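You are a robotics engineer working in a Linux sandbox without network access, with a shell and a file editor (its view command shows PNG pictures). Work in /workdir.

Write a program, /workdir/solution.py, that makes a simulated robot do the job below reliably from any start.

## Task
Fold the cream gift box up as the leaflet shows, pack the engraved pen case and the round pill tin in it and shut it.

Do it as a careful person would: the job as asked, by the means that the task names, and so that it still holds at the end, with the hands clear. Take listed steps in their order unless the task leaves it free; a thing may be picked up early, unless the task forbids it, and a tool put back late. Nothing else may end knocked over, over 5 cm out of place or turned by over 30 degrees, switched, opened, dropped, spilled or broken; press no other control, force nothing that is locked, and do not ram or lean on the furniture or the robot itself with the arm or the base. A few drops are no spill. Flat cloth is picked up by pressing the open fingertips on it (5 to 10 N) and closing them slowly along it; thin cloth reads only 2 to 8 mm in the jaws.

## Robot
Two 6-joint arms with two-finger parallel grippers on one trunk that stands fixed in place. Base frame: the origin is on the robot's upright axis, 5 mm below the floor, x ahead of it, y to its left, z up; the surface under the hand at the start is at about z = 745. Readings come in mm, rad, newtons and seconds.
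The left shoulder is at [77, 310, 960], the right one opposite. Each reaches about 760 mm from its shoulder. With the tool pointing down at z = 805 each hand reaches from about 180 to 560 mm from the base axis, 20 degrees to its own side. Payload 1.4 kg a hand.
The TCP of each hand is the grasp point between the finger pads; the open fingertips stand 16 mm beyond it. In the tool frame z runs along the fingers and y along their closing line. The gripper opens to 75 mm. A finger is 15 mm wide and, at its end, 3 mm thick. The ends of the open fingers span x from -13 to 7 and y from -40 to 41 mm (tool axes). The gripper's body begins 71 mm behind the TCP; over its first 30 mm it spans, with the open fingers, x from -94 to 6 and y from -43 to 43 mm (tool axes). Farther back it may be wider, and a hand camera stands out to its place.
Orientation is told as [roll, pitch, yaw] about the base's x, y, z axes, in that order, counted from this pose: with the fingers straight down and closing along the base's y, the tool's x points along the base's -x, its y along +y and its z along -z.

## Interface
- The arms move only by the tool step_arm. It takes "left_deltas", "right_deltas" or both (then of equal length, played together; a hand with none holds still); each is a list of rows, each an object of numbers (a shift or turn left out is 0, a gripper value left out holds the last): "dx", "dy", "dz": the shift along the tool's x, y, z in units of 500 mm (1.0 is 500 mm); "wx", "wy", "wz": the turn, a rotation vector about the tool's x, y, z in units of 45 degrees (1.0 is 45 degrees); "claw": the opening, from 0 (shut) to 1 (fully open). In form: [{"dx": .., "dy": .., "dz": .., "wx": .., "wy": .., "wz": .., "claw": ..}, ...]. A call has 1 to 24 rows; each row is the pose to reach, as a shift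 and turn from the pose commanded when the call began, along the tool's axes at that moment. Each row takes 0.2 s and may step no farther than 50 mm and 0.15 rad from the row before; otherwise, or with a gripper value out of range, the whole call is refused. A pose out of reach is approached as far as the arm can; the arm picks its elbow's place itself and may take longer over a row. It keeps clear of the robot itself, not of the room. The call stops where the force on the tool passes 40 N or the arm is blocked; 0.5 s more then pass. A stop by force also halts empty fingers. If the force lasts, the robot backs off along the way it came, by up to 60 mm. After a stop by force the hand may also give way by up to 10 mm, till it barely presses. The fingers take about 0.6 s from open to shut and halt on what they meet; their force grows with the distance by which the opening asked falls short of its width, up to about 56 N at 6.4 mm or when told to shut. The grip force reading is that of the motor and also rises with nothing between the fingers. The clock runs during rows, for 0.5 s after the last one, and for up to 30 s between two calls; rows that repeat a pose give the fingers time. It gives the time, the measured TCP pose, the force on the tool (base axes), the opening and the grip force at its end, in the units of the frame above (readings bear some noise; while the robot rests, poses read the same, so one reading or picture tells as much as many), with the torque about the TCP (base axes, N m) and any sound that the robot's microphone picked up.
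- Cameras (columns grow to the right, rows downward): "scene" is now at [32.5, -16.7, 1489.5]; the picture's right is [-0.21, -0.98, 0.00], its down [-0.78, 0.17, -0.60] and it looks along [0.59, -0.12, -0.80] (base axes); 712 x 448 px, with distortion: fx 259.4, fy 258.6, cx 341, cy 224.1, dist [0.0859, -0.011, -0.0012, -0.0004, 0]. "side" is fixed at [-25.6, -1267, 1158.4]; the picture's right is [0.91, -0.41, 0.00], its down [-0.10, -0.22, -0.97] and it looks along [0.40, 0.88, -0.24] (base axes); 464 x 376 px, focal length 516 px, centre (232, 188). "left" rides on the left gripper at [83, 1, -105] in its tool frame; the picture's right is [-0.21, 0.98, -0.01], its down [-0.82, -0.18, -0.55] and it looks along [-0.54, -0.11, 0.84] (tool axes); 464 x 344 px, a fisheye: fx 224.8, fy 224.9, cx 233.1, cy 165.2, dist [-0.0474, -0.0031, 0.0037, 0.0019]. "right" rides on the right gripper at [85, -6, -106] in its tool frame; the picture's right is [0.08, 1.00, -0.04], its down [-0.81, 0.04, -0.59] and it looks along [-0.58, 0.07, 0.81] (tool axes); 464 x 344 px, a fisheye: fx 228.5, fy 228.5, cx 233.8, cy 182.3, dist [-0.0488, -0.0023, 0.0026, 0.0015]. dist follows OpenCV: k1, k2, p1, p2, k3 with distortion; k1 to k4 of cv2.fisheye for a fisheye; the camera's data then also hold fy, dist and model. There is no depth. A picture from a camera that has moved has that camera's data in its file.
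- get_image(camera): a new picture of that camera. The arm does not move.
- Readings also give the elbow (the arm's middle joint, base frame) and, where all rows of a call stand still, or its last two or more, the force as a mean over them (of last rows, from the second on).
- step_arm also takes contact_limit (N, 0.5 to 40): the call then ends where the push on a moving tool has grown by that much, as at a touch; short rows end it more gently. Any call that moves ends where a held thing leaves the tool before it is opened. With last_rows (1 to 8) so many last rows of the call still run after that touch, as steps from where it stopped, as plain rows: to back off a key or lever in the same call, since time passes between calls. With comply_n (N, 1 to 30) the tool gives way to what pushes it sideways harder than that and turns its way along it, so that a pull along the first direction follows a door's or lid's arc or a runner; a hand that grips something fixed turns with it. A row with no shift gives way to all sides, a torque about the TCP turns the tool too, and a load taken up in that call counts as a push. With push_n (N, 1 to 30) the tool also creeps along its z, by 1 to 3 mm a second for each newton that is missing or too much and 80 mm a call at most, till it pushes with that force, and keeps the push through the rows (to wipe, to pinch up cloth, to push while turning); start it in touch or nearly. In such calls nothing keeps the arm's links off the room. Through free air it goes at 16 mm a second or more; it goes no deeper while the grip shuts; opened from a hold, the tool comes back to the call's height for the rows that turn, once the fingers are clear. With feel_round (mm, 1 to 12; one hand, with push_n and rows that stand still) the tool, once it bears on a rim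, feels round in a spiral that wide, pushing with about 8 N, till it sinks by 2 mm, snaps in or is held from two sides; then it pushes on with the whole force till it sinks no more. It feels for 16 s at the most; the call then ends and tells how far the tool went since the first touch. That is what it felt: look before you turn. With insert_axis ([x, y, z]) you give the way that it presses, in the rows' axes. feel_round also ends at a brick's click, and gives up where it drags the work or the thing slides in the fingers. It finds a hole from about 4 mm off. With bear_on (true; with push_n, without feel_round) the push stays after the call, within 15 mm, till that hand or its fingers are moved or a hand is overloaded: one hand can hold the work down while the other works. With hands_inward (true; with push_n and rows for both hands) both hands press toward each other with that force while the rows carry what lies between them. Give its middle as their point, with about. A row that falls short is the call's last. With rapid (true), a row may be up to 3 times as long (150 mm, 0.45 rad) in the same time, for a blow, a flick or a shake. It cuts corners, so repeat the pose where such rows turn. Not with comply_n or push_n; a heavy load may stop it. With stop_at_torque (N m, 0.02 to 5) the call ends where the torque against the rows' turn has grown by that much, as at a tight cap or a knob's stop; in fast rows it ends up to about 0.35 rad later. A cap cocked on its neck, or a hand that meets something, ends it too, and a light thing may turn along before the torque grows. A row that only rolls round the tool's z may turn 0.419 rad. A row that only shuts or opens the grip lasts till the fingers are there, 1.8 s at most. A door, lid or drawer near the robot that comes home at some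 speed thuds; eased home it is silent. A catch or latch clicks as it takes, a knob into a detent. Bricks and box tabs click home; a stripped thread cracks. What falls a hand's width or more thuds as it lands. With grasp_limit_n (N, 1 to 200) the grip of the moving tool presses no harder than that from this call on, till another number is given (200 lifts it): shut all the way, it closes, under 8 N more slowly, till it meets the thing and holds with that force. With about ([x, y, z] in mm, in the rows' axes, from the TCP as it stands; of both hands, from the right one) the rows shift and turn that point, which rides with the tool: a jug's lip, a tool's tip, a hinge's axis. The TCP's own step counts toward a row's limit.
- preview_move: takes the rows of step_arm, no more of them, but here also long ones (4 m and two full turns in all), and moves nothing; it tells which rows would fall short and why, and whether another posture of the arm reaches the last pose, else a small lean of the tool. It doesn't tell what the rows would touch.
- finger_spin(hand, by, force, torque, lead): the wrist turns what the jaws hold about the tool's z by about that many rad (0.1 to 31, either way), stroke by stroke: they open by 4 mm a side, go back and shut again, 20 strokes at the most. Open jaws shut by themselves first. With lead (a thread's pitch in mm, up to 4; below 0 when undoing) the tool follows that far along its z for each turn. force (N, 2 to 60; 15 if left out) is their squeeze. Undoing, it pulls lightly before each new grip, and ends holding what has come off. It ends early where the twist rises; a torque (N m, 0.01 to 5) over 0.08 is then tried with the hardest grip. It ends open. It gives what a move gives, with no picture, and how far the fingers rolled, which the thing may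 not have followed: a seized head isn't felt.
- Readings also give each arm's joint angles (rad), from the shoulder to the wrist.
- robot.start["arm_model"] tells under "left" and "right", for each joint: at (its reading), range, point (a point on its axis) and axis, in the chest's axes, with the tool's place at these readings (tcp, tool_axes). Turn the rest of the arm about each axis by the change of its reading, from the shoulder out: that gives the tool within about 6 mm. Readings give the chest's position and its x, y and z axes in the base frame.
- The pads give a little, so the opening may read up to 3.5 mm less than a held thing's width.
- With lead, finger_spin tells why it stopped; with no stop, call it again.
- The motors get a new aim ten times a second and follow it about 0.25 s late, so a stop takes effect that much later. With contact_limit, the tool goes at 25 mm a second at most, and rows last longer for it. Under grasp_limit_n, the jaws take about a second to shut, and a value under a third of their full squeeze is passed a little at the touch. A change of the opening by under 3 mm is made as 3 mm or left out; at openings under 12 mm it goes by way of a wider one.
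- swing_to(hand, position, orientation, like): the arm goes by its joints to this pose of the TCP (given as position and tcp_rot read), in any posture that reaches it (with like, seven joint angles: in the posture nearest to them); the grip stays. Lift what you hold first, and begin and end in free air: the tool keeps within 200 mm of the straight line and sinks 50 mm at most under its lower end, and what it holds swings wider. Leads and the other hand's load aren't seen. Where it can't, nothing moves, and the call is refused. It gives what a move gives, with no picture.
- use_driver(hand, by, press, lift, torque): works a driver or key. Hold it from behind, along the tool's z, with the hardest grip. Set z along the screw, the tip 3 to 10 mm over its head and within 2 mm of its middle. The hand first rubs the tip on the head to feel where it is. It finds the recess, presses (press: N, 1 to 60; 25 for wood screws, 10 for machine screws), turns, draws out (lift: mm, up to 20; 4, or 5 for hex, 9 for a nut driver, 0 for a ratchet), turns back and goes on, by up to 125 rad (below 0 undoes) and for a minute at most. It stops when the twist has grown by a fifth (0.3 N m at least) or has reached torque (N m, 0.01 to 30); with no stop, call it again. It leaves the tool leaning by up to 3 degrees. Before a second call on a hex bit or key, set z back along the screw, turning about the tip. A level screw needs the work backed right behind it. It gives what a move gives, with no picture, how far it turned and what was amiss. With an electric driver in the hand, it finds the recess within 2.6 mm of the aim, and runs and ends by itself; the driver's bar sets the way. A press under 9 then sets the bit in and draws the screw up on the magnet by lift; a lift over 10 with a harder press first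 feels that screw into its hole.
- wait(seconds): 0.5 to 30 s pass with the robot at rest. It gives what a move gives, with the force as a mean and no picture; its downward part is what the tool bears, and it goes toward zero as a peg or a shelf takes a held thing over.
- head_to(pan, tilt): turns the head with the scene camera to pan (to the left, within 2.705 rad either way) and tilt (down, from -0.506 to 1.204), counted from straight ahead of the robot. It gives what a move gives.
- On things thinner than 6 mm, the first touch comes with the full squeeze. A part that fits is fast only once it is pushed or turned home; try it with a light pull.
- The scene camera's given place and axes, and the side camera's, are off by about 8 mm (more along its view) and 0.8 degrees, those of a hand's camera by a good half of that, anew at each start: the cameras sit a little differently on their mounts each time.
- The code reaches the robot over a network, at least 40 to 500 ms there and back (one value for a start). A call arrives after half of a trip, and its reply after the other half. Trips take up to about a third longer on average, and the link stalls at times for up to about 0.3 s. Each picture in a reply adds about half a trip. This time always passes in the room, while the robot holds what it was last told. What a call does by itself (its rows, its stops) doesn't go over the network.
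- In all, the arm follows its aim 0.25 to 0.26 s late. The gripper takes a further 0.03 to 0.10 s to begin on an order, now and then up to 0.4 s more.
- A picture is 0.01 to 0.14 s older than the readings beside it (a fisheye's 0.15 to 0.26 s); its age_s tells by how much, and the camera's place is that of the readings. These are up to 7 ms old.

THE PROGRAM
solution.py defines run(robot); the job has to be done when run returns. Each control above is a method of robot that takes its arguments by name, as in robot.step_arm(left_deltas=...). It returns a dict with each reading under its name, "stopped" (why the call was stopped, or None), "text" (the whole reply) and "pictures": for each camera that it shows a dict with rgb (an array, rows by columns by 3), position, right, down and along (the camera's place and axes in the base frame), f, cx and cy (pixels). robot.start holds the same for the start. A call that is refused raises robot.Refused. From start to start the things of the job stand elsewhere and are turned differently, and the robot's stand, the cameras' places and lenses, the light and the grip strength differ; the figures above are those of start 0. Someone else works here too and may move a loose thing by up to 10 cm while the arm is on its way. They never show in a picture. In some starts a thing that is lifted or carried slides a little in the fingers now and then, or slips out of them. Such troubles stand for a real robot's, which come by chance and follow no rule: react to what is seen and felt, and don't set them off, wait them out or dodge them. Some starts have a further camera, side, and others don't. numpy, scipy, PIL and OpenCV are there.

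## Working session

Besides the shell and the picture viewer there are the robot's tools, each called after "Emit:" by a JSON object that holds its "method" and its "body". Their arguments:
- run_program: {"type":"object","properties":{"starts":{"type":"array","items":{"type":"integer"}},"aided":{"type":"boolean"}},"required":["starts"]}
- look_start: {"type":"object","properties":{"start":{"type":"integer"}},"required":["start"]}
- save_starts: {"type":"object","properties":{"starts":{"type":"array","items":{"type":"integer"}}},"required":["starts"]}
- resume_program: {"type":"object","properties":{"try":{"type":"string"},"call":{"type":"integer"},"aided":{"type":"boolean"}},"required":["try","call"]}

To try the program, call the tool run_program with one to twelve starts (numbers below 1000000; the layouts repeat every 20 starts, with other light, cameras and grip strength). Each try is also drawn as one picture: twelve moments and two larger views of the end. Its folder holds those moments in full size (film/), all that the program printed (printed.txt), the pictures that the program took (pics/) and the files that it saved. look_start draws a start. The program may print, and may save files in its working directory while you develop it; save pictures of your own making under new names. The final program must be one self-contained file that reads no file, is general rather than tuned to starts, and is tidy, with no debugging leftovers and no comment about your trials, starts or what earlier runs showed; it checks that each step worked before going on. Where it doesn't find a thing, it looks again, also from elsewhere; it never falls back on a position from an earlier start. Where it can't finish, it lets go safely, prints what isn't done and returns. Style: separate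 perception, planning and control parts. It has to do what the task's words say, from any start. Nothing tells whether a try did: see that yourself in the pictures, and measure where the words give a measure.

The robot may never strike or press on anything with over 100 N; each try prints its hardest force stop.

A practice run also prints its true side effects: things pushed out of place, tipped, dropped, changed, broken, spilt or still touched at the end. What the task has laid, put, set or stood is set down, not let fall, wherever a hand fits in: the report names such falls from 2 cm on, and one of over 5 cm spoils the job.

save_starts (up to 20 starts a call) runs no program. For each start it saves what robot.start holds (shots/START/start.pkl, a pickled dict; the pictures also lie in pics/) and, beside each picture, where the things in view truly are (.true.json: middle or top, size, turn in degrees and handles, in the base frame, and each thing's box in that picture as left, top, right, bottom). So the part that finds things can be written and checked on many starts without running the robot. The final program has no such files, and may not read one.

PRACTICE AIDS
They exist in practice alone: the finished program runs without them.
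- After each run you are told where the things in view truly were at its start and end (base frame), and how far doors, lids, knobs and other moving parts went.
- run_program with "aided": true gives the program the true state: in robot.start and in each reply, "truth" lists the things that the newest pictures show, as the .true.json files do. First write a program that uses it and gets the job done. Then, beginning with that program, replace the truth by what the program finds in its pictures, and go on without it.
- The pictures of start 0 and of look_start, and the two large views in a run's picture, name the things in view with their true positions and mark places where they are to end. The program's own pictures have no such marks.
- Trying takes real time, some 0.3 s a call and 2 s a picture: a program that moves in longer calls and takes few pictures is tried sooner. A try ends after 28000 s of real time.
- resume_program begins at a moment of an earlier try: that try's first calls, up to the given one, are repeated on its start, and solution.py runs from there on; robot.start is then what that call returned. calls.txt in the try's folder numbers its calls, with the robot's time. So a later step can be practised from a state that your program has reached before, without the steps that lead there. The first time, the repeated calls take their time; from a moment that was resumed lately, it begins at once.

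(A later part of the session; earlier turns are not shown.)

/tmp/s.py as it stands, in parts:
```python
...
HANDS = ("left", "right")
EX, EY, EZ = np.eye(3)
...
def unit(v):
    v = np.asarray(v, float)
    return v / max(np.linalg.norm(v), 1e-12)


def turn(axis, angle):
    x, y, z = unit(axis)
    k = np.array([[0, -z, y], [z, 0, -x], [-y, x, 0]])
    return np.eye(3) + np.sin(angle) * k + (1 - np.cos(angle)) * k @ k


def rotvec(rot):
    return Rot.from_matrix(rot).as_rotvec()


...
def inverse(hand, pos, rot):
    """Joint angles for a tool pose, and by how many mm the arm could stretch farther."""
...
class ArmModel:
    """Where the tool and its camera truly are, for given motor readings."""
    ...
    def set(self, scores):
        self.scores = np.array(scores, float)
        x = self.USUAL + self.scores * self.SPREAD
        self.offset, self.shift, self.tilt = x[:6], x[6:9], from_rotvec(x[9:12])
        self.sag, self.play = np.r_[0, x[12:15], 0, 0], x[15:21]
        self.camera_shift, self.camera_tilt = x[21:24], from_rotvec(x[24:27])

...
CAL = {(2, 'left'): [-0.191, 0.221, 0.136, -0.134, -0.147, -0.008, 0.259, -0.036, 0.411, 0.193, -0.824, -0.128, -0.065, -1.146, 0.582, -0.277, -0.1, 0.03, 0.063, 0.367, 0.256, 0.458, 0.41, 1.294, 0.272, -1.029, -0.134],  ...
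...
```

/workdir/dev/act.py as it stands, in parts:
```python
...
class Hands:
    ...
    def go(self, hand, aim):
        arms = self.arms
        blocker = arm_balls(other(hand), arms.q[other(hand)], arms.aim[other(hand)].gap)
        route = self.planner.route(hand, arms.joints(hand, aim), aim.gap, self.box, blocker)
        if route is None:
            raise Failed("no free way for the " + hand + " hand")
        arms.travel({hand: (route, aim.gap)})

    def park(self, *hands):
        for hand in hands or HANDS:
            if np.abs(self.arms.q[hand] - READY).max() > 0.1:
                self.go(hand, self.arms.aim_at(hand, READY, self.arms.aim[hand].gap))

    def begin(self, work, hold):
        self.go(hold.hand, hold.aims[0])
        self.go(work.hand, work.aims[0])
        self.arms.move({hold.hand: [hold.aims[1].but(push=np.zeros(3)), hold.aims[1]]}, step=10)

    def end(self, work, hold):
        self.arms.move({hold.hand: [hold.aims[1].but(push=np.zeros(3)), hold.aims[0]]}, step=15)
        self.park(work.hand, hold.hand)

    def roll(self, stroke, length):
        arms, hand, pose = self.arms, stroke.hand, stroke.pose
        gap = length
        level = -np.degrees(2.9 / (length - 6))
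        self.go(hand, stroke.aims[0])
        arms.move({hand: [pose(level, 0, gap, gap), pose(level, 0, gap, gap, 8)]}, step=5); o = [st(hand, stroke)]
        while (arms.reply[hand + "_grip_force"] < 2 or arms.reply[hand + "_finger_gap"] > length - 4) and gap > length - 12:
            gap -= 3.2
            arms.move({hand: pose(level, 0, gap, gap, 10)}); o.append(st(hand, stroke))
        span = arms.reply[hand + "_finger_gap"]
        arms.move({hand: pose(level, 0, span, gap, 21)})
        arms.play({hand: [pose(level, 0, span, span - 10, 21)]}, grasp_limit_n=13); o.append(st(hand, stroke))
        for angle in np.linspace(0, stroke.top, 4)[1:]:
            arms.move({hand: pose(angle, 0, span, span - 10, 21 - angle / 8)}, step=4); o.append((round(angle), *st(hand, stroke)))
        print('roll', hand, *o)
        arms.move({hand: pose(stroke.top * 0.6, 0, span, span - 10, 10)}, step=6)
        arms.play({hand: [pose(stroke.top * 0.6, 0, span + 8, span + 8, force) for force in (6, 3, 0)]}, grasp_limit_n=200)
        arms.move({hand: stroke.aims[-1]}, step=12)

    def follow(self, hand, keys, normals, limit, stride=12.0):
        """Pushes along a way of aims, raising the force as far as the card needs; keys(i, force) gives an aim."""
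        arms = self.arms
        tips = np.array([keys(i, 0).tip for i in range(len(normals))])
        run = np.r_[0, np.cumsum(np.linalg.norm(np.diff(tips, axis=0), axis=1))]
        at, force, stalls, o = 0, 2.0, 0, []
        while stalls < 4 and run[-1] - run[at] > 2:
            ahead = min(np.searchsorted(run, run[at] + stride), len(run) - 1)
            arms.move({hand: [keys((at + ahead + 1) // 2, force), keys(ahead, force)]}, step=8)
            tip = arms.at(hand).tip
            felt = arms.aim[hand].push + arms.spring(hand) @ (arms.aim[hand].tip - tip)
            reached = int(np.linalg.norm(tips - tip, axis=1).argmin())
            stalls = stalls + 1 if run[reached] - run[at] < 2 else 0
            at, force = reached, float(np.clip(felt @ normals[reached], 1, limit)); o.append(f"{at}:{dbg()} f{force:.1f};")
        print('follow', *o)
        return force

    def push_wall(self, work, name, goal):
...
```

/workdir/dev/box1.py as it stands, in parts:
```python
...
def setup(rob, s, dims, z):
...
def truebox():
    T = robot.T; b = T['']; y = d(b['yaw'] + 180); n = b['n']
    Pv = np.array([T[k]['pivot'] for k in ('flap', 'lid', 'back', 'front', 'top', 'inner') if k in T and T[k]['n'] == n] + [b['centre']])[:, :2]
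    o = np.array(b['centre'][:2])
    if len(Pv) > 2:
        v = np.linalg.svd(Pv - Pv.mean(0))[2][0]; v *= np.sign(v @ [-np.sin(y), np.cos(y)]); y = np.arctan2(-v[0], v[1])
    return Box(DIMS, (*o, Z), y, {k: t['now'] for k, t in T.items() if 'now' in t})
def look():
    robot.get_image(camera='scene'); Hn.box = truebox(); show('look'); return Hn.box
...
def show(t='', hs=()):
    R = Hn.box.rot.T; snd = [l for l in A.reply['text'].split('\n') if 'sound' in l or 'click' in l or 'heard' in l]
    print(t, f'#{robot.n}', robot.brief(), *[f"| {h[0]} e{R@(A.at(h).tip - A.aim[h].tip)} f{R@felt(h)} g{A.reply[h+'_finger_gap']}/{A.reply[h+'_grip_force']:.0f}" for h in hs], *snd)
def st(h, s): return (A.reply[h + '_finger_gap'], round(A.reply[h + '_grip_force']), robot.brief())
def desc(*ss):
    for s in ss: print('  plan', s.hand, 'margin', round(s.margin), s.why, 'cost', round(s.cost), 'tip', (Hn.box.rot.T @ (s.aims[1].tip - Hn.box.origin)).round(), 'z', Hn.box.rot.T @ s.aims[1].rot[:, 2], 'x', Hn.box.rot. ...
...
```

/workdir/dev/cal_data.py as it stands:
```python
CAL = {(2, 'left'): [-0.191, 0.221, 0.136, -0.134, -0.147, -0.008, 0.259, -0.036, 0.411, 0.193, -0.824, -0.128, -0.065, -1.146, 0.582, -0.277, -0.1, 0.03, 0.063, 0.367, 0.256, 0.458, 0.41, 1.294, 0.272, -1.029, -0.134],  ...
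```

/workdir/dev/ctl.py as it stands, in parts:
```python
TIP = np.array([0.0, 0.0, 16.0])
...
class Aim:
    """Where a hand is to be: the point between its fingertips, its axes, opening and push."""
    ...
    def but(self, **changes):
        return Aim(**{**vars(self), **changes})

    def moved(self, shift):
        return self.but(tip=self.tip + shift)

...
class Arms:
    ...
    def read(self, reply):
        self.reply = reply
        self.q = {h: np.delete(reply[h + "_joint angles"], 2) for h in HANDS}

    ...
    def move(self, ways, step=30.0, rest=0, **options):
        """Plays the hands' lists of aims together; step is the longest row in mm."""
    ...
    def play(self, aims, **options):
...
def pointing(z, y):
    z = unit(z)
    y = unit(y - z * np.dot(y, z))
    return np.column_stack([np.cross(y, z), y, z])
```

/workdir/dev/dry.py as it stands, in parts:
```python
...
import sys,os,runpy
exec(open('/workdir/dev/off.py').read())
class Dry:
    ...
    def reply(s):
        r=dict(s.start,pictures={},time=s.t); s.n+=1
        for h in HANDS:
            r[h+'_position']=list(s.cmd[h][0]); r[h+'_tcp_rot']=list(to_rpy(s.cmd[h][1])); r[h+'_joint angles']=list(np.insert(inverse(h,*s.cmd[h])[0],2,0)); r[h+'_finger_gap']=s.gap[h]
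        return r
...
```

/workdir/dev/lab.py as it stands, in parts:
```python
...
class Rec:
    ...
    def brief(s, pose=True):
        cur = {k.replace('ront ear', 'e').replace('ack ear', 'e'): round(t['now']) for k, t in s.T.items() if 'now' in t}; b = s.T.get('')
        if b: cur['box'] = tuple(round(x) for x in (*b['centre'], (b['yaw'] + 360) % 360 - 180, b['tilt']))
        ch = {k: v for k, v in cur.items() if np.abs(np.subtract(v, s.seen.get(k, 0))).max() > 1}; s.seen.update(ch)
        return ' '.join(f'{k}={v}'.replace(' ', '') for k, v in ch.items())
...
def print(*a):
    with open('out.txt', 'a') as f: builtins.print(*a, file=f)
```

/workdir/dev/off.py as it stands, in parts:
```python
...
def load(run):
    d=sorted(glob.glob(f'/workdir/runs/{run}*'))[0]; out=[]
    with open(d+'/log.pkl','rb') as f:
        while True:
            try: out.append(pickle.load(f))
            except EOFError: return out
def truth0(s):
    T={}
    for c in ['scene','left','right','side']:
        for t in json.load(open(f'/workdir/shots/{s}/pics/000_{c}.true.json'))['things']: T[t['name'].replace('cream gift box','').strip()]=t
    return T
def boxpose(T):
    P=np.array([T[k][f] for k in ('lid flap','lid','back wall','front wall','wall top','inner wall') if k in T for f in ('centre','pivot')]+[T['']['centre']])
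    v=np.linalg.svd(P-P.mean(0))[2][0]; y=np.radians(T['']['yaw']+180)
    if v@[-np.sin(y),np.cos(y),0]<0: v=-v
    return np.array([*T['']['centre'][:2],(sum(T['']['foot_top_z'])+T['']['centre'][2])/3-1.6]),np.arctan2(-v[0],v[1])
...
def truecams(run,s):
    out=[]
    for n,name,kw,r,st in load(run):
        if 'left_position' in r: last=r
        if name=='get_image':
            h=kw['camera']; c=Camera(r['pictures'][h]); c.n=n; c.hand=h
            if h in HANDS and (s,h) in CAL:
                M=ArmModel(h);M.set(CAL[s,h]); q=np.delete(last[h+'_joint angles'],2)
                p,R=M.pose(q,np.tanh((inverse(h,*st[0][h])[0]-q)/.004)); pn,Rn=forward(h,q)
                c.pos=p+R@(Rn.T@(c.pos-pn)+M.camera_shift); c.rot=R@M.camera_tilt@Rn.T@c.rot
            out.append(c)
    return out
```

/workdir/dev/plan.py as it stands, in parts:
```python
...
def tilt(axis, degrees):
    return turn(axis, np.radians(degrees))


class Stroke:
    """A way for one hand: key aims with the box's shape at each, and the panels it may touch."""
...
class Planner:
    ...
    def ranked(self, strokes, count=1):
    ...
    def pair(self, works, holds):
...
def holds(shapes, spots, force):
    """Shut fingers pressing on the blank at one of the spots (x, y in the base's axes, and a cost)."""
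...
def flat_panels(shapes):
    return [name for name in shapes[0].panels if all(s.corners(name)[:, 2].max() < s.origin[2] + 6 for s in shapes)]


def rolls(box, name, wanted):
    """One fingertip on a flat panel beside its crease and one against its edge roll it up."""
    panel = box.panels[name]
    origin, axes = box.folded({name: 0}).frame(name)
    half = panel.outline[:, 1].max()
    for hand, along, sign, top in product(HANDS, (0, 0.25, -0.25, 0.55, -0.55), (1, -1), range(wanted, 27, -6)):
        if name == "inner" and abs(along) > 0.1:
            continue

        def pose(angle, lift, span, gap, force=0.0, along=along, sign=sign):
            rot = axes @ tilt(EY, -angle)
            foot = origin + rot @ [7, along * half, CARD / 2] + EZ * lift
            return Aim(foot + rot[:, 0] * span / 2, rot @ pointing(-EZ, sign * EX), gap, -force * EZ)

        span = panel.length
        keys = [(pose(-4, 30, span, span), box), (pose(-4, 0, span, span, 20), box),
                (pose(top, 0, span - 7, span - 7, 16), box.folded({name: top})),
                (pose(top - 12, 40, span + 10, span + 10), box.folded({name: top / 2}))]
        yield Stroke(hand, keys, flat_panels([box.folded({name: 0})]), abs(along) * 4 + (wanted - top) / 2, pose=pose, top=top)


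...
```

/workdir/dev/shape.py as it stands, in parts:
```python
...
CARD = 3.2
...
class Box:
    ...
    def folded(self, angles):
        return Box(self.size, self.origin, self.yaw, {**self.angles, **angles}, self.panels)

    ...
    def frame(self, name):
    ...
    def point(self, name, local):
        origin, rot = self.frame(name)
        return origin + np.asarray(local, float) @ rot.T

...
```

Emit:
{"method": "run_program", "body": {"starts": [2], "aided": true}}

```text
start 2: the program crashed; ended at 115 s after 40 calls; force stops 1, the hardest at 40 N; side effects: the hand isn't clear of gift box; picture: runs/027_start2/film.png
truly, at the start (base frame, mm): cream gift box middle [381.0, 112.0, 740.0], turned -168.0 degrees; engraved pen case middle [459.0, -290.0, 749.0], turned 173.0 degrees; cream gift box inside top [381.0, 110.0, 742.0], turned -168.0 degrees; round pill tin middle [393.0, 386.0, 748.0], turned 4.0 degrees; cream gift box wall top middle [354.0, 241.0, 740.0], turned to -0.0 degrees (shut 90.0, open 0.0); cream gift box front wall middle [360.0, 215.0, 740.0], turned to -0.0 degrees (shut 90.0, open 0.0); cream gift box inner wall middle [349.0, 267.0, 740.0], turned to 0.0 degrees (shut 90.0, open 0.0); cream gift box left front ear middle [478.0, 242.0, 740.0], turned to -0.0 degrees (shut 90.0, open 0.0); cream gift box right front ear middle [240.0, 193.0, 740.0], turned to -0.0 degrees (shut 90.0, open 0.0); cream gift box left side middle [500.0, 136.0, 740.0], turned to 0.0 degrees (shut 90.0, open 0.0); cream gift box right side middle [262.0, 88.0, 740.0], turned to 0.0 degrees (shut 90.0, open 0.0); cream gift box back wall middle [402.0, 9.0, 740.0], turned to -0.0 degrees (shut 90.0, open 0.0); cream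 gift box left back ear middle [521.0, 34.0, 740.0], turned to 0.0 degrees (shut 90.0, open 0.0); cream gift box right back ear middle [283.0, -15.0, 740.0], turned to 0.0 degrees (shut 90.0, open 0.0); cream gift box lid flap middle [441.0, -182.0, 740.0], turned to 0.0 degrees (shut 90.0, open 0.0); cream gift box lid middle [422.0, -89.0, 740.0], turned to 0.0 degrees (shut 90.0, open 0.0)
truly, at the end (base frame, mm): cream gift box middle [387.0, 76.0, 740.0], turned -174.0 degrees; engraved pen case middle [459.0, -290.0, 749.0], turned 173.0 degrees; cream gift box inside top [388.0, 75.0, 742.0], turned -174.0 degrees; round pill tin middle [393.0, 386.0, 748.0], turned 4.0 degrees; cream gift box left side middle [508.0, 89.0, 740.0], turned to 0.0 degrees (shut 90.0, open 0.0); cream gift box left front ear middle [497.0, 197.0, 740.0], turned to 0.4 degrees (shut 90.0, open 0.0); cream gift box front wall middle [376.0, 181.0, 740.0], turned to 0.0 degrees (shut 90.0, open 0.0); cream gift box left back ear middle [519.0, -15.0, 740.0], turned to 0.1 degrees (shut 90.0, open 0.0); cream gift box wall top middle [373.0, 208.0, 740.0], turned to 0.0 degrees (shut 90.0, open 0.0); cream gift box inner wall middle [371.0, 234.0, 740.0], turned to 0.0 degrees (shut 90.0, open 0.0); cream gift box back wall middle [399.0, -28.0, 740.0], turned to -0.0 degrees (shut 90.0, open 0.0); cream gift box left lid wing middle [520.0, -119.0, 740.0], turned to 0.0 degrees (shut 90.0, open 0.0); cream gift box right side middle [266.0, 63.0, 740.0], turned to 0.0 degrees (shut 90.0, open 0.0); cream gift box right front ear middle [255.0, 171.0, 740.0], turned to 0.0 degrees (shut 90.0, open 0.0); cream gift box lid middle [409.0, -127.0, 740.0], turned to 0.0 degrees (shut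 90.0, open 0.0); cream gift box right back ear middle [278.0, -41.0, 740.0], turned to 0.0 degrees (shut 90.0, open 0.0)
truly, parts that move: cream gift box wall top turns from 90 (shut) to 0 (open) degrees: -0 at the start, -0 to -0 on the way, 0 at the end; cream gift box front wall turns from 90 (shut) to 0 (open) degrees: -0 at the start, -0 to -0 on the way, 0 at the end; cream gift box inner wall turns from 90 (shut) to 0 (open) degrees: 0 at the start, 0 to 0 on the way, 0 at the end; cream gift box left front ear turns from 90 (shut) to 0 (open) degrees: -0 at the start, -0 to 0.4 on the way, 0.4 at the end; cream gift box right front ear turns from 90 (shut) to 0 (open) degrees: -0 at the start, -0 to -0 on the way, 0 at the end; cream gift box left side turns from 90 (shut) to 0 (open) degrees: 0 at the start, 0 to 0.1 on the way, 0 at the end; cream gift box right side turns from 90 (shut) to 0 (open) degrees: 0 at the start, 0 to 0 on the way, 0 at the end; cream gift box back wall turns from 90 (shut) to 0 (open) degrees: -0 at the start, -0 to -0 on the way, -0 at the end
Traceback (most recent call last):
  File "solution.py", line 806, in run
    do_roll(n, 40, 10); do_wall(n, [(s * u, v, 0) for u in (0, -30) for v in (-35, 35)])
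    ~~~~~~~^^^^^^^^^^^
  File "solution.py", line 785, in do_roll
    s = P.ranked(rolls(b, name, top))[0]; desc(s); Hn.roll(s, b.panels[name].length); Hn.box = truebox(); Hn.park(); look()
                                                   ~~~~~~~^^^^^^^^^^^^^^^^^^^^^^^^^^
  File "solution.py", line 687, in roll
    arms.move({hand: pose(angle, 0, span, span - 10, 21 - angle / 8)}, step=4); o.append((round(angle), *st(hand, stroke)))
    ~~~~~~~~~^^^^^^^^^^^^^^^^^^^^^^^^^^^^^^^^^^^^^^^^^^^^^^^^^^^^^^^^^^^^^^^^^
  File "solution.py", line 388, in move
    self.play({h: a + a[-1:] * rest for h, a in aims.items()}, **options)
    ~~~~~~~~~^^^^^^^^^^^^^^^^^^^^^^^^^^^^^^^^^^^^^^^^^^^^^^^^^^^^^^^^^^^^
  File "solution.py", line 411, in play
    raise Stopped(self.reply["stopped"] or [l for l in self.reply["text"].split('\n') if 'out of reach' in l])
<run_path>.Stopped: stopped in row 5 (left hand): the force on the tool passed its limit at 40 N (the readings are from after the stop); the commanded pose is now the measured one
```

```bash
cd /workdir && bash dev/out
```

```text
== 027_start2
look #3 box=(381,112,740,12,0)
down #6 | l e[-1.2 0.9 -2.2] f[-0.1 0.2 -3.9] g0.0/41 | r e[-2.8 -0.8 -2.4] f[-0.2 -0.2 -4.1] g0.0/45
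drag #7 box=(388,80,740,6,0) | l e[-16.7 18.3 -2.3] f[5.8 -7.1 -14 ] g0.0/42 | r e[2.3 5.7 -1.9] f[-1.9 -1.9 -2.5] g0.0/45
drag #8 box=(390,77,740,6,0) | l e[-7.9 6.9 -2.3] f[4.7 -6.1 -8.9] g0.0/41 | r e[0.6 0.7 -1.9] f[-3 -3.3 -3.3] g0.0/45
look #12 
 plan left margin 13 reach cost 2 tip [129 43 1] z [-0.1 -0 -1 ] x [-0 1 0]
roll left (46.9, 0, '') (43.9, 0, '') (40.8, 0, '') (37.7, 0, '') (35, 2, '') (34.3, 16, '') (13, 24.8, 0, '') (27, 24.8, 0, '') (40, 24.5, 0, '')
look #30 box=(387,76,740,6,0)
 plan left margin 17 reach cost 2 tip [129 43 1] z [-0.1 0 -1 ] x [0 1 0]
```

```bash
cd /workdir && cat > dev/trace.py <<'E'
exec(open('/workdir/dev/off.py').read());exec(open('/workdir/dev/ctl.py').read())
run,s,h,n0,n1=sys.argv[1],int(sys.argv[2]),sys.argv[3],int(sys.argv[4]),int(sys.argv[5])
o,yaw=boxpose(truth0(s)); Rb=turn(EZ,yaw); M=ArmModel(h); M.set(CAL[s,h])
for n,name,kw,r,st in load(run)[:n1+1]:
    T={t['name'].replace('cream gift box','').strip():t for t in r.get('truth') or []}
    if n<=n0 and '' in T and 'lid' in T: o_,yaw=boxpose(T); o[:2]=o_[:2]; Rb=turn(EZ,yaw)
    if 'left_position' not in r or n<n0: continue
    q=np.delete(r[h+'_joint angles'],2); e=inverse(h,*st[0][h])[0]-q; p,R=M.pose(q,np.tanh(e/.004)); aim=st[1][h]
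    import re
    print(re.sub(r' +',' ',f"{n} tip{Rb.T@(p+R@TIP-o)} e{Rb.T@(p+R@TIP-aim['tip'])} r{np.degrees(Rb.T@rotvec(R@aim['rot'].T))} g{aim['gap']:.0f}/{r[h+'_finger_gap']}/{r[h+'_grip_force']} F{(Rb.T@r[h+'_ft_force']).astype(int)} T{(Rb.T@r[h+'_torque']*100).astype(int)}").replace('[ ','['), (Rb.T@(T['']['centre']-o))[:2].round() if '' in T else '')
E
python3 dev/trace.py 027_start2 2 left 14 24; python3 dev/trace.py 027_start2 2 left 32 40
```

```text
14 tip[128.5 42. 34.2] e[-0. -1. 3.3] r[-0.4 0. 0.1] g47/46.9/0.1 F[-4 3 1] T[2 0 3] [0. 0.]
15 tip[124.7 42.3 -1.2] e[-3.8 -0.7 -2.1] r[0. 0.7 -0.1] g47/46.9/0.1 F[1 0 8] T[-2 -13 0] [0. 0.]
16 tip[125. 42.7 -1.7] e[-1.9 -0.3 -2.8] r[0. 0.6 -0.1] g44/43.9/0.0 F[-1 1 7] T[4 -14 -1] [0. 0.]
17 tip[126.4 42. -1.4] e[1.1 -1. -2.6] r[0. -0.1 -0.3] g41/40.8/0.1 F[1 0 7] T[4 -14 -4] [0. 0.]
18 tip[125.4 42.4 -1.8] e[1.7 -0.7 -3. ] r[-0.1 -0.1 -0.1] g37/37.7/0.1 F[7 -3 7] T[7 18 -7] [0. 0.]
19 tip[125.6 42.4 -1.6] e[3.4 -0.6 -2.9] r[-0.2 -0.2 -0.1] g34/35.0/1.7 F[5 -2 7] T[7 1 -3] [-1.  0.]
20 tip[124.3 41.1 -3.7] e[1.8 -2. -5. ] r[-0.3 -0.2 -0.2] g34/35.0/1.0 F[0 0 16] T[18 20 5] [-1.  0.]
21 tip[124.3 41.1 -3.7] e[1.8 -2. -5. ] r[-0.3 -0.2 -0.2] g25/34.3/15.5 F[2 0 18] T[5 31 7] [-1.  0.]
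22 tip[119.5 42. 0.7] e[-2. -1.1 -8. ] r[-0.8 0.4 -0.2] g25/24.8/0.0 F[0 0 16] T[0 18 -19] [-1.  0.]
23 tip[118.8 41.8 4.2] e[-0.3 -1.3 -9.7] r[-1.4 0.4 -0.1] g25/24.8/0.0 F[0 0 14] T[5 17 -8] [-1.  0.]
24 tip[117.1 41.1 8.1] e[1.4 -1.9 -10.4] r[-2.3 -0.2 -0.3] g25/24.5/0.0 F[1 0 11] T[2 5 4] [-1.  0.]
32 tip[128.2 39. 33.1] e[-0.3 -4. 2.1] r[-0.3 0.1 -0.3] g47/46.9/0.1 F[0 1 0] T[5 1 2] [0. 0.]
33 tip[126.5 41.8 -2. ] e[-2.1 -1.2 -2.9] r[-0.3 0.3 -0.1] g47/46.9/0.1 F[-1 0 10] T[7 -16 4] [0. 0.]
34 tip[127.3 40.6 -1.2] e[0.4 -2.4 -2.2] r[-0.3 0. -0.4] g44/43.9/0.1 F[4 -2 7] T[0 -12 -1] [0. 0.]
35 tip[127.5 40.8 -1.5] e[2.2 -2.2 -2.6] r[-0.6 -0.4 -0.3] g41/40.8/0.0 F[6 -2 7] T[6 18 -6] [0. 0.]
36 tip[125.5 40.8 -1.4] e[1.7 -2.2 -2.7] r[-0.6 -0.4 -0.4] g37/37.7/0.1 F[6 -2 8] T[0 17 -2] [0. 0.]
37 tip[125.2 40.6 -1.8] e[3.1 -2.4 -3.2] r[-0.8 -0.5 -0.2] g34/36.7/11.5 F[6 -3 8] T[4 28 0] [0. 0.]
38 tip[124.1 39.1 -3.9] e[0.7 -3.9 -5.1] r[-0.6 -0. -0.4] g34/36.4/9.8 F[0 1 17] T[1 5 9] [0. 0.]
39 tip[123.6 39.4 -3.8] e[0.2 -3.6 -5.1] r[-0.6 0.1 -0.4] g27/36.4/9.7 F[0 1 18] T[-2 16 9] [0. 0.]
40 tip[126.2 41. 2.4] e[3.9 -2. -6.4] r[-1.2 11.4 -0.4] g27/34.7/0.1 F[0 1 1] T[3 -5 -1] [0. 0.]
```

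```bash
cd /workdir && cat >> dev/plan.py <<'E'


def lifts(box, name, crease, top):
    """One finger stands on the table against a flat panel's edge, presses on it and takes it up."""
    axes = box.folded({crease: 0}).frame(crease)[1]
    offsets = (0,) if name == "inner" else (20, -20, 45, -45)
    for hand, along, sign, cant in product(HANDS, offsets, (1, -1), (0, 6, -6)):
        rot = axes @ tilt(EY, 9) @ tilt(EX, cant) @ pointing(-EZ, sign * EX)

        def key(angle, force, along=along, sign=sign, rot=rot):
            shape = box.folded({crease: angle})
            tip = shape.point(name, [box.panels[name].length, along, -CARD / 2])
            tip[2] -= box.point(name, [box.panels[name].length, 0, -CARD / 2])[2] - box.origin[2]
            return Aim(tip - rot[:, 1] * sign * 33, rot, 66, -force * axes @ tilt(EY, -0.4 * angle)[:, 0]), shape

        start = box.angles[crease]
        ready, clear = key(start, 0)[0].moved(axes[:, 0] * 7), key(top / 2, 0)
        keys = [(ready.moved(EZ * 35), box), (ready, box), key(start, 15), key(top, 15), (clear[0].moved(axes[:, 0] * 15 + EZ * 30), clear[1])]
        yield Stroke(hand, keys, flat_panels([box.folded({crease: 0})]), abs(along) / 20 + abs(cant), key=key, out=axes[:, 0], start=start, top=top)
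E
cat >> dev/act.py <<'E'

    def lift(self, work, hold, force=15.0):
        arms, hand = self.arms, work.hand
        held = hold.aims[1]
        braced = held.but(push=held.push + work.out * force * 0.6)
        arms.move({hand: [work.aims[1], work.aims[1].but(push=-2.5 * EZ)]}, step=6); show('down', [hand])
        against = work.key(work.start, force)[0]
        arms.move({hand: against.but(push=against.push - 2.5 * EZ), hold.hand: braced}, rest=2); show('edge', HANDS)
        for part in np.array_split(np.linspace(work.start, work.top, 17)[1:], 4):
            arms.move({hand: [work.key(a, force)[0] for a in part]}); show(f'{part[-1]:.0f}', [hand])
        arms.move({hand: work.key(work.top, force)[0]}, rest=8); show('top', [hand])
        arms.move({hand: work.key(work.top * 0.4, 0)[0], hold.hand: held}, step=5)
        arms.move({hand: work.aims[-1]}, step=10); show('off')
E
cat >> dev/box1.py <<'E'
def do_lift(name, crease, top, spots, force=15):
    b = Hn.box; w, h, m = P.pair(lifts(b, name, crease, top), holds([b, b.folded({crease: top})], spots, 22)); desc(w, h)
    Hn.begin(w, h)
    try: Hn.lift(w, h, force)
    except Stopped as e: print(e); A.move({w.hand: A.aim[w.hand].moved(40 * EZ)})
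    Hn.box = truebox(); Hn.end(w, h); look()
E
cat > dev/e11.py <<'E'
def run(rob):
    setup(rob, 2, (196, 163, 47), 738.6); b = look()
    for n, s in (('side+', 1), ('side-', -1)):
        do_lift(n, n, 40, [(s * u, v, 0) for u in (0, -30) for v in (-35, 35)])
    do_lift('flap', 'flap', 40, [(u, v, 0) for u in (0, -30) for v in (-190, -220)])
    do_lift('inner', 'front', 35, [(u, v, 0) for u in (0, -30) for v in (0, 40)], 10)
E
bash dev/mk e11 027_start2 12; python3 dev/dry.py 2 2>&1 | tail -3
```

```text
UNREACHABLE call 53 left ([1.62, 1.05, 2.02, -0.41, 1.24, 2.14], 191)
UNREACHABLE call 55 left ([1.39, 0.79, 2.1, -0.49, 1.22, 2.08], 207)
dry ok 77 calls 206 s
```

Emit:
{"method": "resume_program", "body": {"try": "027_start2", "call": 12, "aided": true}}

```text
start 2: the program ran to its end; ended at 282 s after 77 calls; force stops 0; side effects: none; picture: runs/028_start2/film.png
truly, at the start (base frame, mm): cream gift box middle [381.0, 112.0, 740.0], turned -168.0 degrees; engraved pen case middle [459.0, -290.0, 749.0], turned 173.0 degrees; cream gift box inside top [381.0, 110.0, 742.0], turned -168.0 degrees; round pill tin middle [393.0, 386.0, 748.0], turned 4.0 degrees; cream gift box wall top middle [354.0, 241.0, 740.0], turned to -0.0 degrees (shut 90.0, open 0.0); cream gift box front wall middle [360.0, 215.0, 740.0], turned to -0.0 degrees (shut 90.0, open 0.0); cream gift box inner wall middle [349.0, 267.0, 740.0], turned to 0.0 degrees (shut 90.0, open 0.0); cream gift box left front ear middle [478.0, 242.0, 740.0], turned to -0.0 degrees (shut 90.0, open 0.0); cream gift box right front ear middle [240.0, 193.0, 740.0], turned to -0.0 degrees (shut 90.0, open 0.0); cream gift box left side middle [500.0, 136.0, 740.0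], turned to 0.0 degrees (shut 90.0, open 0.0); cream gift box right side middle [262.0, 88.0, 740.0], turned to 0.0 degrees (shut 90.0, open 0.0); cream gift box back wall middle [402.0, 9.0, 740.0], turned to -0.0 degrees (shut 90.0, open 0.0); cream gift box left back ear middle [521.0, 34.0, 740.0], turned to 0.0 degrees (shut 90.0, open 0.0); cream gift box right back ear middle [283.0, -15.0, 740.0], turned to 0.0 degrees (shut 90.0, open 0.0); cream gift box lid flap middle [441.0, -182.0, 740.0], turned to 0.0 degrees (shut 90.0, open 0.0); cream gift box lid middle [422.0, -89.0, 740.0], turned to 0.0 degrees (shut 90.0, open 0.0)
truly, at the end (base frame, mm): cream gift box middle [352.0, 96.0, 740.0], turned -165.0 degrees; engraved pen case middle [459.0, -290.0, 749.0], turned 173.0 degrees; cream gift box inside top [352.0, 94.0, 742.0], turned -165.0 degrees; round pill tin middle [393.0, 386.0, 748.0], turned 4.0 degrees; cream gift box inner wall middle [312.0, 249.0, 740.0], turned to 0.0 degrees (shut 90.0, open 0.0); cream gift box left front ear middle [442.0, 231.0, 740.0], turned to 0.0 degrees (shut 90.0, open 0.0); cream gift box wall top middle [318.0, 223.0, 740.0], turned to -0.2 degrees (shut 90.0, open 0.0); cream gift box lid flap middle [428.0, -195.0, 740.0], turned to 0.4 degrees (shut 90.0, open 0.0); cream gift box front wall middle [325.0, 197.0, 740.0], turned to 0.1 degrees (shut 90.0, open 0.0)
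truly, parts that move: cream gift box wall top turns from 90 (shut) to 0 (open) degrees: -0 at the start, -0.2 to 5.6 on the way, -0.2 at the end; cream gift box front wall turns from 90 (shut) to 0 (open) degrees: -0 at the start, -0 to 5.6 on the way, 0.1 at the end; cream gift box inner wall turns from 90 (shut) to 0 (open) degrees: 0 at the start, 0 to 5.1 on the way, 0 at the end; cream gift box left front ear turns from 90 (shut) to 0 (open) degrees: -0 at the start, -0 to 0.1 on the way, 0 at the end; cream gift box right front ear turns from 90 (shut) to 0 (open) degrees: -0 at the start, -0 to 0.1 on the way, 0 at the end; cream gift box left side turns from 90 (shut) to 0 (open) degrees: 0 at the start, 0 to 0.8 on the way, 0 at the end; cream gift box right side turns from 90 (shut) to 0 (open) degrees: 0 at the start, 0 to 0 on the way, 0 at the end; cream gift box back wall turns from 90 (shut) to 0 (open) degrees: -0 at the start, -0 to -0 on the way, 0 at the end
```

```bash
cd /workdir && bash dev/out
```

```text
== 028_start2
look #1 box=(390,77,740,6,0)
 plan left margin 20 reach cost 2 tip [119 45 5] z [-0.2 -0 -1 ] x [0 -1 0]
 plan right margin 25 reach cost 0 tip [0 -35 3] z [0.5 0.5 -0.7] x [-0.8 0.7 0 ]
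down #7 box=(392,78,740,6,0) | l e[-1.5 -1.6 -1.8] f[0.2 0.1 -2.3] g66.0/0
edge #8 | l e[-2.1 -3.9 -2.7] f[-15.7 1.7 0.3] g66.3/2 | r e[30.4 -11.9 -5.6] f[-3.2 -6.2 -19.1] g0.0/45
10 #9 | l e[-2.1 -3.7 -10.4] f[-17.1 3.1 5.2] g66.3/3
20 #10 | l e[0 -4 -17.7] f[-19.2 5 8.5] g66.6/3
30 #11 | l e[2.5 -3.7 -25.1] f[-20.9 6.3 10.4] g66.6/4
40 #12 box=(388,75,740,8,0) | l e[-47.8 -9.1 -22.1] f[-4.8 2.4 4 ] g66.0/0
top #13 | l e[-56.1 -8.2 -21.1] f[-2.2 1.1 1.7] g66.0/0
off #15 
look #21 box=(386,75,740,8,0)
 plan left margin 13 deck cost 2 tip [-119 45 5] z [0.2 0 -1 ] x [-0 1 0]
 plan right margin 25 reach cost 0 tip [30 -35 3] z [0.1 0.7 -0.7] x [-1 0.1 0 ]
down #27 | l e[-2.7 1 -2.7] f[-0 0.1 -2 ] g66.0/0
edge #28 box=(389,77,740,7,0) | l e[55.6 8.5 18.9] f[0.7 -1.3 0.9] g66.0/0 | r e[-6.2 -0.2 -8.7] f[-11 -1.9 -22.5] g0.0/45
10 #29 | l e[60.7 2.2 25.1] f[-1.2 0.5 1.6] g66.0/0
20 #30 | l e[59.7 4.3 23.4] f[-1.1 0.3 1.3] g66.0/0
30 #31 | l e[56.7 6.2 21.9] f[-1 0.3 0.8] g66.0/0
40 #32 | l e[54.7 6.4 18.6] f[-1.5 0.5 2.2] g66.0/0
top #33 | l e[55 6.6 18.8] f[-1.5 0.4 2 ] g66.0/0
off #35 
look #41 
 plan right margin 25 reach cost 2 tip [45 -294 5] z [-0 0.2 -1 ] x [-1 0 0]
 plan left margin 25 reach cost 0 tip [-30 -190 3] z [0.3 -0.6 -0.7] x [-0.9 -0.5 0 ]
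down #46 | r e[-2 2.6 -1.5] f[-0.1 -0.4 -1 ] g66.0/0
edge #47 box=(353,95,740,14,0) | l e[-3.7 -11.4 -6.2] f[-5 6 -17.4] g0.0/46 | r e[-0.3 32.4 2.9] f[-1.9 8.6 1.1] g66.6/3
10 #48 | r e[-3.1 55.4 4.9] f[-2.4 3.9 2.5] g66.0/0
20 #49 | r e[-14.4 82.4 11.2] f[0.3 -0.7 1.5] g66.0/0
30 #50 | r e[-14.5 79.9 8.6] f[-0.1 -0.7 0.8] g66.0/0
40 #51 | r e[-15.3 77.6 6.5] f[0 -0.3 -0.9] g66.0/0
top #52 | r e[-15.4 78.7 7 ] f[0.3 -0.4 -0.7] g66.0/0
off #54 
look #59 
 plan left margin 23 deck cost 0 tip [-0 156 5] z [0 -0.2 -1 ] x [-1 0 0]
 plan right margin 25 reach cost 0 tip [0 0 3] z [0.1 0.4 -0.9] x [-1 0.3 0 ]
down #64 | l e[-2.5 -0.2 -2 ] f[-0 0.8 0.9] g66.0/0
edge #65 | l e[-3.3 -3.4 0.6] f[1.3 -10.4 -6.9] g67.0/5 | r e[-3.4 -0.4 -4.8] f[-0.3 4.8 -19.4] g0.0/43
9 #66 inner=5 top=6 front=6 | l e[-2.1 -4.5 3.2] f[1.7 -10.7 -6.3] g67.0/5
18 #67 inner=0 top=0 front=0 | l e[-5.8 -32.2 9.4] f[1.4 -2.4 -0.9] g66.3/0
26 #68 | l e[-2.1 -37.3 10.5] f[-0.5 0.6 1.5] g66.3/0
35 #69 | l e[-5 -36.6 10.2] f[-0.2 0.6 1.1] g66.3/0
top #70 | l e[-5 -36.6 10.2] f[-0.2 0.6 1.1] g66.3/0
off #72 
look #77 
```

```bash
cd /workdir && python3 - <<'E'
p=open('dev/plan.py').read()
p=p[:p.index('\n\ndef lifts(')]
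p=p.replace("foot = origin + rot @ [7, along * half, CARD / 2] + EZ * lift","foot = origin + axes @ [-5, middle + along * half, CARD / 2 + lift]")
p=p.replace("    half = panel.outline[:, 1].max()\n","    edge = panel.outline[panel.outline[:, 0] > panel.length - 1, 1]\n    middle, half = edge.mean(), np.ptp(edge) / 2\n")
p=p.replace("span = panel.length\n","span = panel.length + 12\n")
p=p.replace("span + 10, span + 10","span + 5, span + 5")
open('dev/plan.py','w').write(p)
p=open('dev/act.py').read()
p=p[:p.index('\n    def lift(')]
a=p.index('    def roll('); b=p.index('    def follow(')
p=p[:a]+'''    def roll(self, stroke, length):
        arms, hand, pose = self.arms, stroke.hand, stroke.pose
        axis = unit(rotvec(pose(10, 0, 0, 0).rot @ pose(0, 0, 0, 0).rot.T))
        gap = span = length + 12
        level = -np.degrees(2.9 / (length + 5))

        def inner_share():
            return 0.5 + 1000 * (axis @ arms.reply[hand + "_torque"]) / span / max(arms.reply[hand + "_ft_force"][2], 5)

        def balance(level, force, low, high):
            for _ in range(6):
                o.append(f'{level:.1f}:{inner_share():.2f}')
                if low < inner_share() < high:
                    break
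                level += 0.7 if inner_share() < low else -0.7
                arms.move({hand: pose(level, 0, span, gap, force)})
            return level

        self.go(hand, stroke.aims[0]); o = []
        arms.move({hand: [pose(level, 0, span, gap), pose(level, 0, span, gap, 10)]}, step=5)
        level = balance(level, 10, 0.55, np.inf)
        while arms.reply[hand + "_grip_force"] < 2 and gap > length - 1:
            gap = span = gap - 3.2
            arms.move({hand: pose(level, 0, span, gap, 10)}); o.append(st(hand, stroke))
        span = arms.reply[hand + "_finger_gap"]
        arms.move({hand: pose(level, 0, span, gap, 22)})
        level = balance(level, 22, 0.45, 0.8)
        arms.play({hand: [pose(level, 0, span, span - 8, 22)]}, grasp_limit_n=14); o.append(st(hand, stroke))
        for k, angle in enumerate(np.linspace(0, stroke.top, 5)[1:]):
            arms.move({hand: pose(angle, 0, span, span - 11.5 - 3.5 * k, 22 - k)}, step=4, grasp_limit_n=16 + k); o.append((round(angle), *st(hand, stroke)))
        print('roll', robot.n, *o)
        arms.move({hand: pose(stroke.top * 0.6, 0, span, arms.aim[hand].gap, 14)}, step=6)
        arms.play({hand: [pose(stroke.top * 0.6, 0, span + 8, span + 8, force) for force in (10, 5, 0)]}, grasp_limit_n=200)
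        arms.move({hand: stroke.aims[-1]}, step=12)

'''+p[b:]
open('dev/act.py','w').write(p)
p=open('dev/box1.py').read()
p=p[:p.index('def do_lift')]
p=p.replace("def st(h, s): return (A.reply[h + '_finger_gap'], round(A.reply[h + '_grip_force']), robot.brief())","def st(h, s): return (A.reply[h + '_finger_gap'], round(A.reply[h + '_grip_force']), *robot.brief().split())")
p+='''def try_roll(name, top):
    b = Hn.box; s = P.ranked(rolls(b, name, top))[0]; desc(s)
    try: Hn.roll(s, b.panels[name].length)
    except Stopped as e: print(str(e)[:60]); A.move({s.hand: A.aim[s.hand].moved(40 * EZ).but(gap=70)}, grasp_limit_n=200)
    Hn.box = truebox(); Hn.park(); look()
'''
open('dev/box1.py','w').write(p)
E
cat > dev/e11.py <<'E'
def run(rob):
    setup(rob, 2, (196, 163, 47), 738.6); b = look()
    for n in ('side+', 'side-', 'inner', 'flap', 'wing+', 'wing-'): try_roll(n, 40)
E
bash dev/mk e11 027_start2 12; python3 dev/dry.py 2 2>&1 | tail -1
```

```text
dry ok 159 calls 242 s
```

Emit:
{"method": "resume_program", "body": {"try": "027_start2", "call": 12, "aided": true}}

```text
start 2: the program ran to its end; ended at 362 s after 150 calls; force stops 1, the hardest at 40 N; side effects: none; picture: runs/029_start2/film.png
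truly, at the start (base frame, mm): cream gift box middle [381.0, 112.0, 740.0], turned -168.0 degrees; engraved pen case middle [459.0, -290.0, 749.0], turned 173.0 degrees; cream gift box inside top [381.0, 110.0, 742.0], turned -168.0 degrees; round pill tin middle [393.0, 386.0, 748.0], turned 4.0 degrees; cream gift box wall top middle [354.0, 241.0, 740.0], turned to -0.0 degrees (shut 90.0, open 0.0); cream gift box front wall middle [360.0, 215.0, 740.0], turned to -0.0 degrees (shut 90.0, open 0.0); cream gift box inner wall middle [349.0, 267.0, 740.0], turned to 0.0 degrees (shut 90.0, open 0.0); cream gift box left front ear middle [478.0, 242.0, 740.0], turned to -0.0 degrees (shut 90.0, open 0.0); cream gift box right front ear middle [240.0, 193.0, 740.0], turned to -0.0 degrees (shut 90.0, open 0.0); cream gift box left side middle [500.0, 136.0, 740.0], turned to 0.0 degrees (shut 90.0, open 0.0); cream gift box right side middle [262.0, 88.0, 740.0], turned to 0.0 degrees (shut 90.0, open 0.0); cream gift box back wall middle [402.0, 9.0, 740.0], turned to -0.0 degrees (shut 90.0, open 0.0); cream gift box left back ear middle [521.0, 34.0, 740.0], turned to 0.0 degrees (shut 90.0, open 0.0); cream gift box right back ear middle [283.0, -15.0, 740.0], turned to 0.0 degrees (shut 90.0, open 0.0); cream gift box lid flap middle [441.0, -182.0, 740.0], turned to 0.0 degrees (shut 90.0, open 0.0); cream gift box lid middle [422.0, -89.0, 740.0], turned to 0.0 degrees (shut 90.0, open 0.0)
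truly, at the end (base frame, mm): cream gift box middle [375.0, 77.0, 740.0], turned -174.0 degrees; engraved pen case middle [459.0, -290.0, 749.0], turned 173.0 degrees; cream gift box inside top [375.0, 76.0, 742.0], turned -174.0 degrees; round pill tin middle [393.0, 386.0, 748.0], turned 4.0 degrees; cream gift box lid flap middle [407.0, -221.0, 740.0], turned to 0.1 degrees (shut 90.0, open 0.0); cream gift box inner wall middle [358.0, 234.0, 744.0], turned to 11.0 degrees (shut 90.0, open 0.0); cream gift box wall top middle [361.0, 208.0, 740.0], turned to -1.4 degrees (shut 90.0, open 0.0); cream gift box left front ear middle [484.0, 197.0, 742.0], turned to -0.0 degrees (shut 90.0, open 0.0); cream gift box front wall middle [364.0, 182.0, 740.0], turned to -0.5 degrees (shut 90.0, open 0.0)
truly, parts that move: cream gift box wall top turns from 90 (shut) to 0 (open) degrees: -0 at the start, -3.2 to 10.3 on the way, -1.4 at the end; cream gift box front wall turns from 90 (shut) to 0 (open) degrees: -0 at the start, -1.8 to 0.2 on the way, -0.5 at the end; cream gift box inner wall turns from 90 (shut) to 0 (open) degrees: 0 at the start, -0.1 to 35.7 on the way, 11 at the end; cream gift box left front ear turns from 90 (shut) to 0 (open) degrees: -0 at the start, -0 to -0 on the way, -0 at the end; cream gift box right front ear turns from 90 (shut) to 0 (open) degrees: -0 at the start, -0 to -0 on the way, 0 at the end; cream gift box left side turns from 90 (shut) to 0 (open) degrees: 0 at the start, 0 to 13.5 on the way, 4.2 at the end; cream gift box right side turns from 90 (shut) to 0 (open) degrees: 0 at the start, 0 to 0 on the way, 0 at the end; cream gift box back wall turns from 90 (shut) to 0 (open) degrees: -0 at the start, -0 to 0.2 on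 the way, 0.1 at the end
```

```bash
cd /workdir && bash dev/out | grep -v plan
```

```text
== 029_start2
look #1 box=(390,77,740,6,0)
stopped in row 5 (left hand): the force on the tool passed i
look #22 side+=4 box=(386,76,740,6,0)
roll 48 -3.2:0.06 -2.5:-0.09 -1.8:-0.25 -1.1:-0.17 -0.4:-0.24 0.3:-0.21 (55.4, 0) (52.4, 0) (49.3, 0) (46.2, 0) (42.8, 0) 1.0:0.06 1.7:-0.10 2.4:-0.14 3.1:-0.17 3.8:-0.12 4.5:-0.10 (37.1, 0, 'box=(384,75,740,6,0)') (10, 30.9, 0) (20, 27.5, 0) (30, 23.8, 0) (40, 20.4, 0, 'box=(382,75,740,6,0)')
look #54 
roll 71 -3.2:0.88 (55.8, 1) (52, 1) (50, 6, 'box=(382,77,740,6,0)') -3.2:0.10 -2.5:0.01 -1.8:-0.13 -1.1:-0.10 -0.4:-0.10 0.3:-0.18 (49.6, 16, 'inner=2', 'top=2') (10, 48.6, 10, 'inner=7', 'top=6') (20, 47.3, 17, 'inner=13', 'top=10') (30, 41.1, 12, 'inner=25', 'top=8') (40, 37.4, 15, 'inner=36')
look #76 inner=11 top=-1 box=(380,71,741,7,0)
roll 95 -3.9:0.86 (46.6, 0) (43.5, 0) (40.5, 0) (37.7, 1) (33.7, 0, 'box=(379,73,740,7,0)') -3.9:0.94 -4.6:1.12 -5.3:1.11 -6.0:1.09 -6.7:1.10 -7.4:1.09 (27.5, 0) (10, 20.4, 0) (20, 20.1, 0) (30, 16.3, 0) (40, 12.6, 0, 'box=(378,75,740,7,0)')
look #100 box=(377,78,740,7,0)
roll 120 -3.8:0.94 (46.9, 0) (43.9, 0) (40.8, 0) (37.7, 0) (35.7, 6) -3.8:0.13 -3.1:-0.11 -2.4:-0.17 -1.7:-0.03 -1.0:-0.23 -0.3:-0.22 (34.7, 14, 'wing+=4') (10, 26.2, 0, 'wing+=0') (20, 19.4, 0) (30, 16, 0) (40, 12.2, 0)
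look #126 
roll 144 -3.8:1.03 (47.6, 0) (44.5, 0) (41.8, 8) -3.8:0.10 -3.1:-0.08 -2.4:-0.06 -1.7:-0.15 -1.0:-0.10 -0.3:-0.11 (41.1, 16, 'wing-=5') (10, 40.8, 14, 'wing-=15') (20, 27.2, 0, 'wing-=3') (30, 23.8, 0, 'box=(375,77,740,6,0)') (40, 20.4, 0)
look #150 
```

```bash
cd /workdir && sed -i 's/return 0.5 + 1000 \* (axis/return 0.5 - 1000 * (axis/; s/self.go(hand, stroke.aims\[0\]); o = \[\]/self.go(hand, stroke.aims[0]); o = self.o = []/' dev/act.py && sed -i 's/print(str(e)\[:60\]);/print(robot.n, str(e)[:30], *Hn.o);/' dev/box1.py; bash dev/mk e11 027_start2 12; python3 dev/trace.py 029_start2 2 left 4 18
```

```text
4 tip[121.1 42.1 -2. ] e[-1.3 -0.9 -3.5] r[0.3 0.3 -0.2] g59/58.8/0.1 F[3 -1 9] T[-4 -18 -1] [0. 0.]
5 tip[121.6 42.5 -2. ] e[0.8 -0.6 -3.5] r[0.1 -0.1 -0.2] g56/55.8/0.1 F[5 -1 8] T[-1 26 1] [0. 0.]
6 tip[120.6 41.6 -1.6] e[1.3 -1.4 -3.2] r[-0. -0.2 -0.2] g53/52.7/0.1 F[6 -2 9] T[0 24 -5] [0. 0.]
7 tip[119.6 41.6 -1.3] e[1.9 -1.4 -3. ] r[-0.3 -0.2 -0.1] g49/49.6/0.0 F[5 -2 8] T[-1 17 1] [0. 0.]
8 tip[119.4 42.3 -1. ] e[3.3 -0.7 -2.8] r[-0.2 -0.3 -0.1] g46/47.3/3.1 F[6 -2 7] T[0 6 -2] [-1. -1.]
9 tip[118.6 41.6 -3.3] e[2. -1.4 -5.1] r[-0.4 -0.1 -0.1] g46/46.9/3.2 F[6 -2 19] T[8 49 3] [-1. -1.]
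10 tip[118. 41.6 -3.1] e[1.4 -1.4 -5.2] r[-0.6 -0.1 -0.2] g46/46.9/2.5 F[7 -2 18] T[3 53 5] [-1. -1.]
11 tip[118.3 41.9 -2.8] e[1.6 -1.1 -5.1] r[-0.7 -0. -0. ] g46/46.9/2.5 F[7 -2 18] T[3 54 -1] [-1.  0.]
12 tip[118.1 42.1 -2.5] e[1.4 -1. -5.1] r[-1.2 -0.1 -0.1] g46/46.9/2.4 F[6 -2 17] T[8 49 0] [-1.  0.]
13 tip[117.4 42.9 -3.5] e[0.8 -0.1 -6.4] r[-1.1 0.3 -0.1] g46/46.9/2.2 F[7 -3 17] T[10 52 2] [-1.  0.]
14 tip[118.2 42.2 -1.9] e[1.5 -0.9 -5.1] r[-1.3 0.3 -0.1] g46/46.9/2.7 F[6 -1 18] T[7 56 -2] [-1.  0.]
15 tip[118.5 42.1 -1.7] e[1.9 -1. -5.2] r[-0.9 0.1 -0.1] g46/46.9/2.2 F[7 -1 17] T[10 51 -12] [-1.  0.]
16 tip[118.1 42.3 -1.9] e[1.5 -0.8 -5.4] r[-1. 0. -0.1] g39/46.6/15.2 F[5 -2 18] T[2 42 -3] [-1.  0.]
17 tip[117.2 41.7 1.9] e[1. -1.4 -5.3] r[-1.4 0.4 -0.4] g36/46.2/13.9 F[4 -1 18] T[13 64 -5] [-1.  0.]
18 tip[121.9 42.8 10. ] e[6.7 -0.2 -1.2] r[-0.8 -0.9 -0.4] g32/42.5/0.0 F[0 0 0] T[3 -6 -2] [-2.  0.]
```

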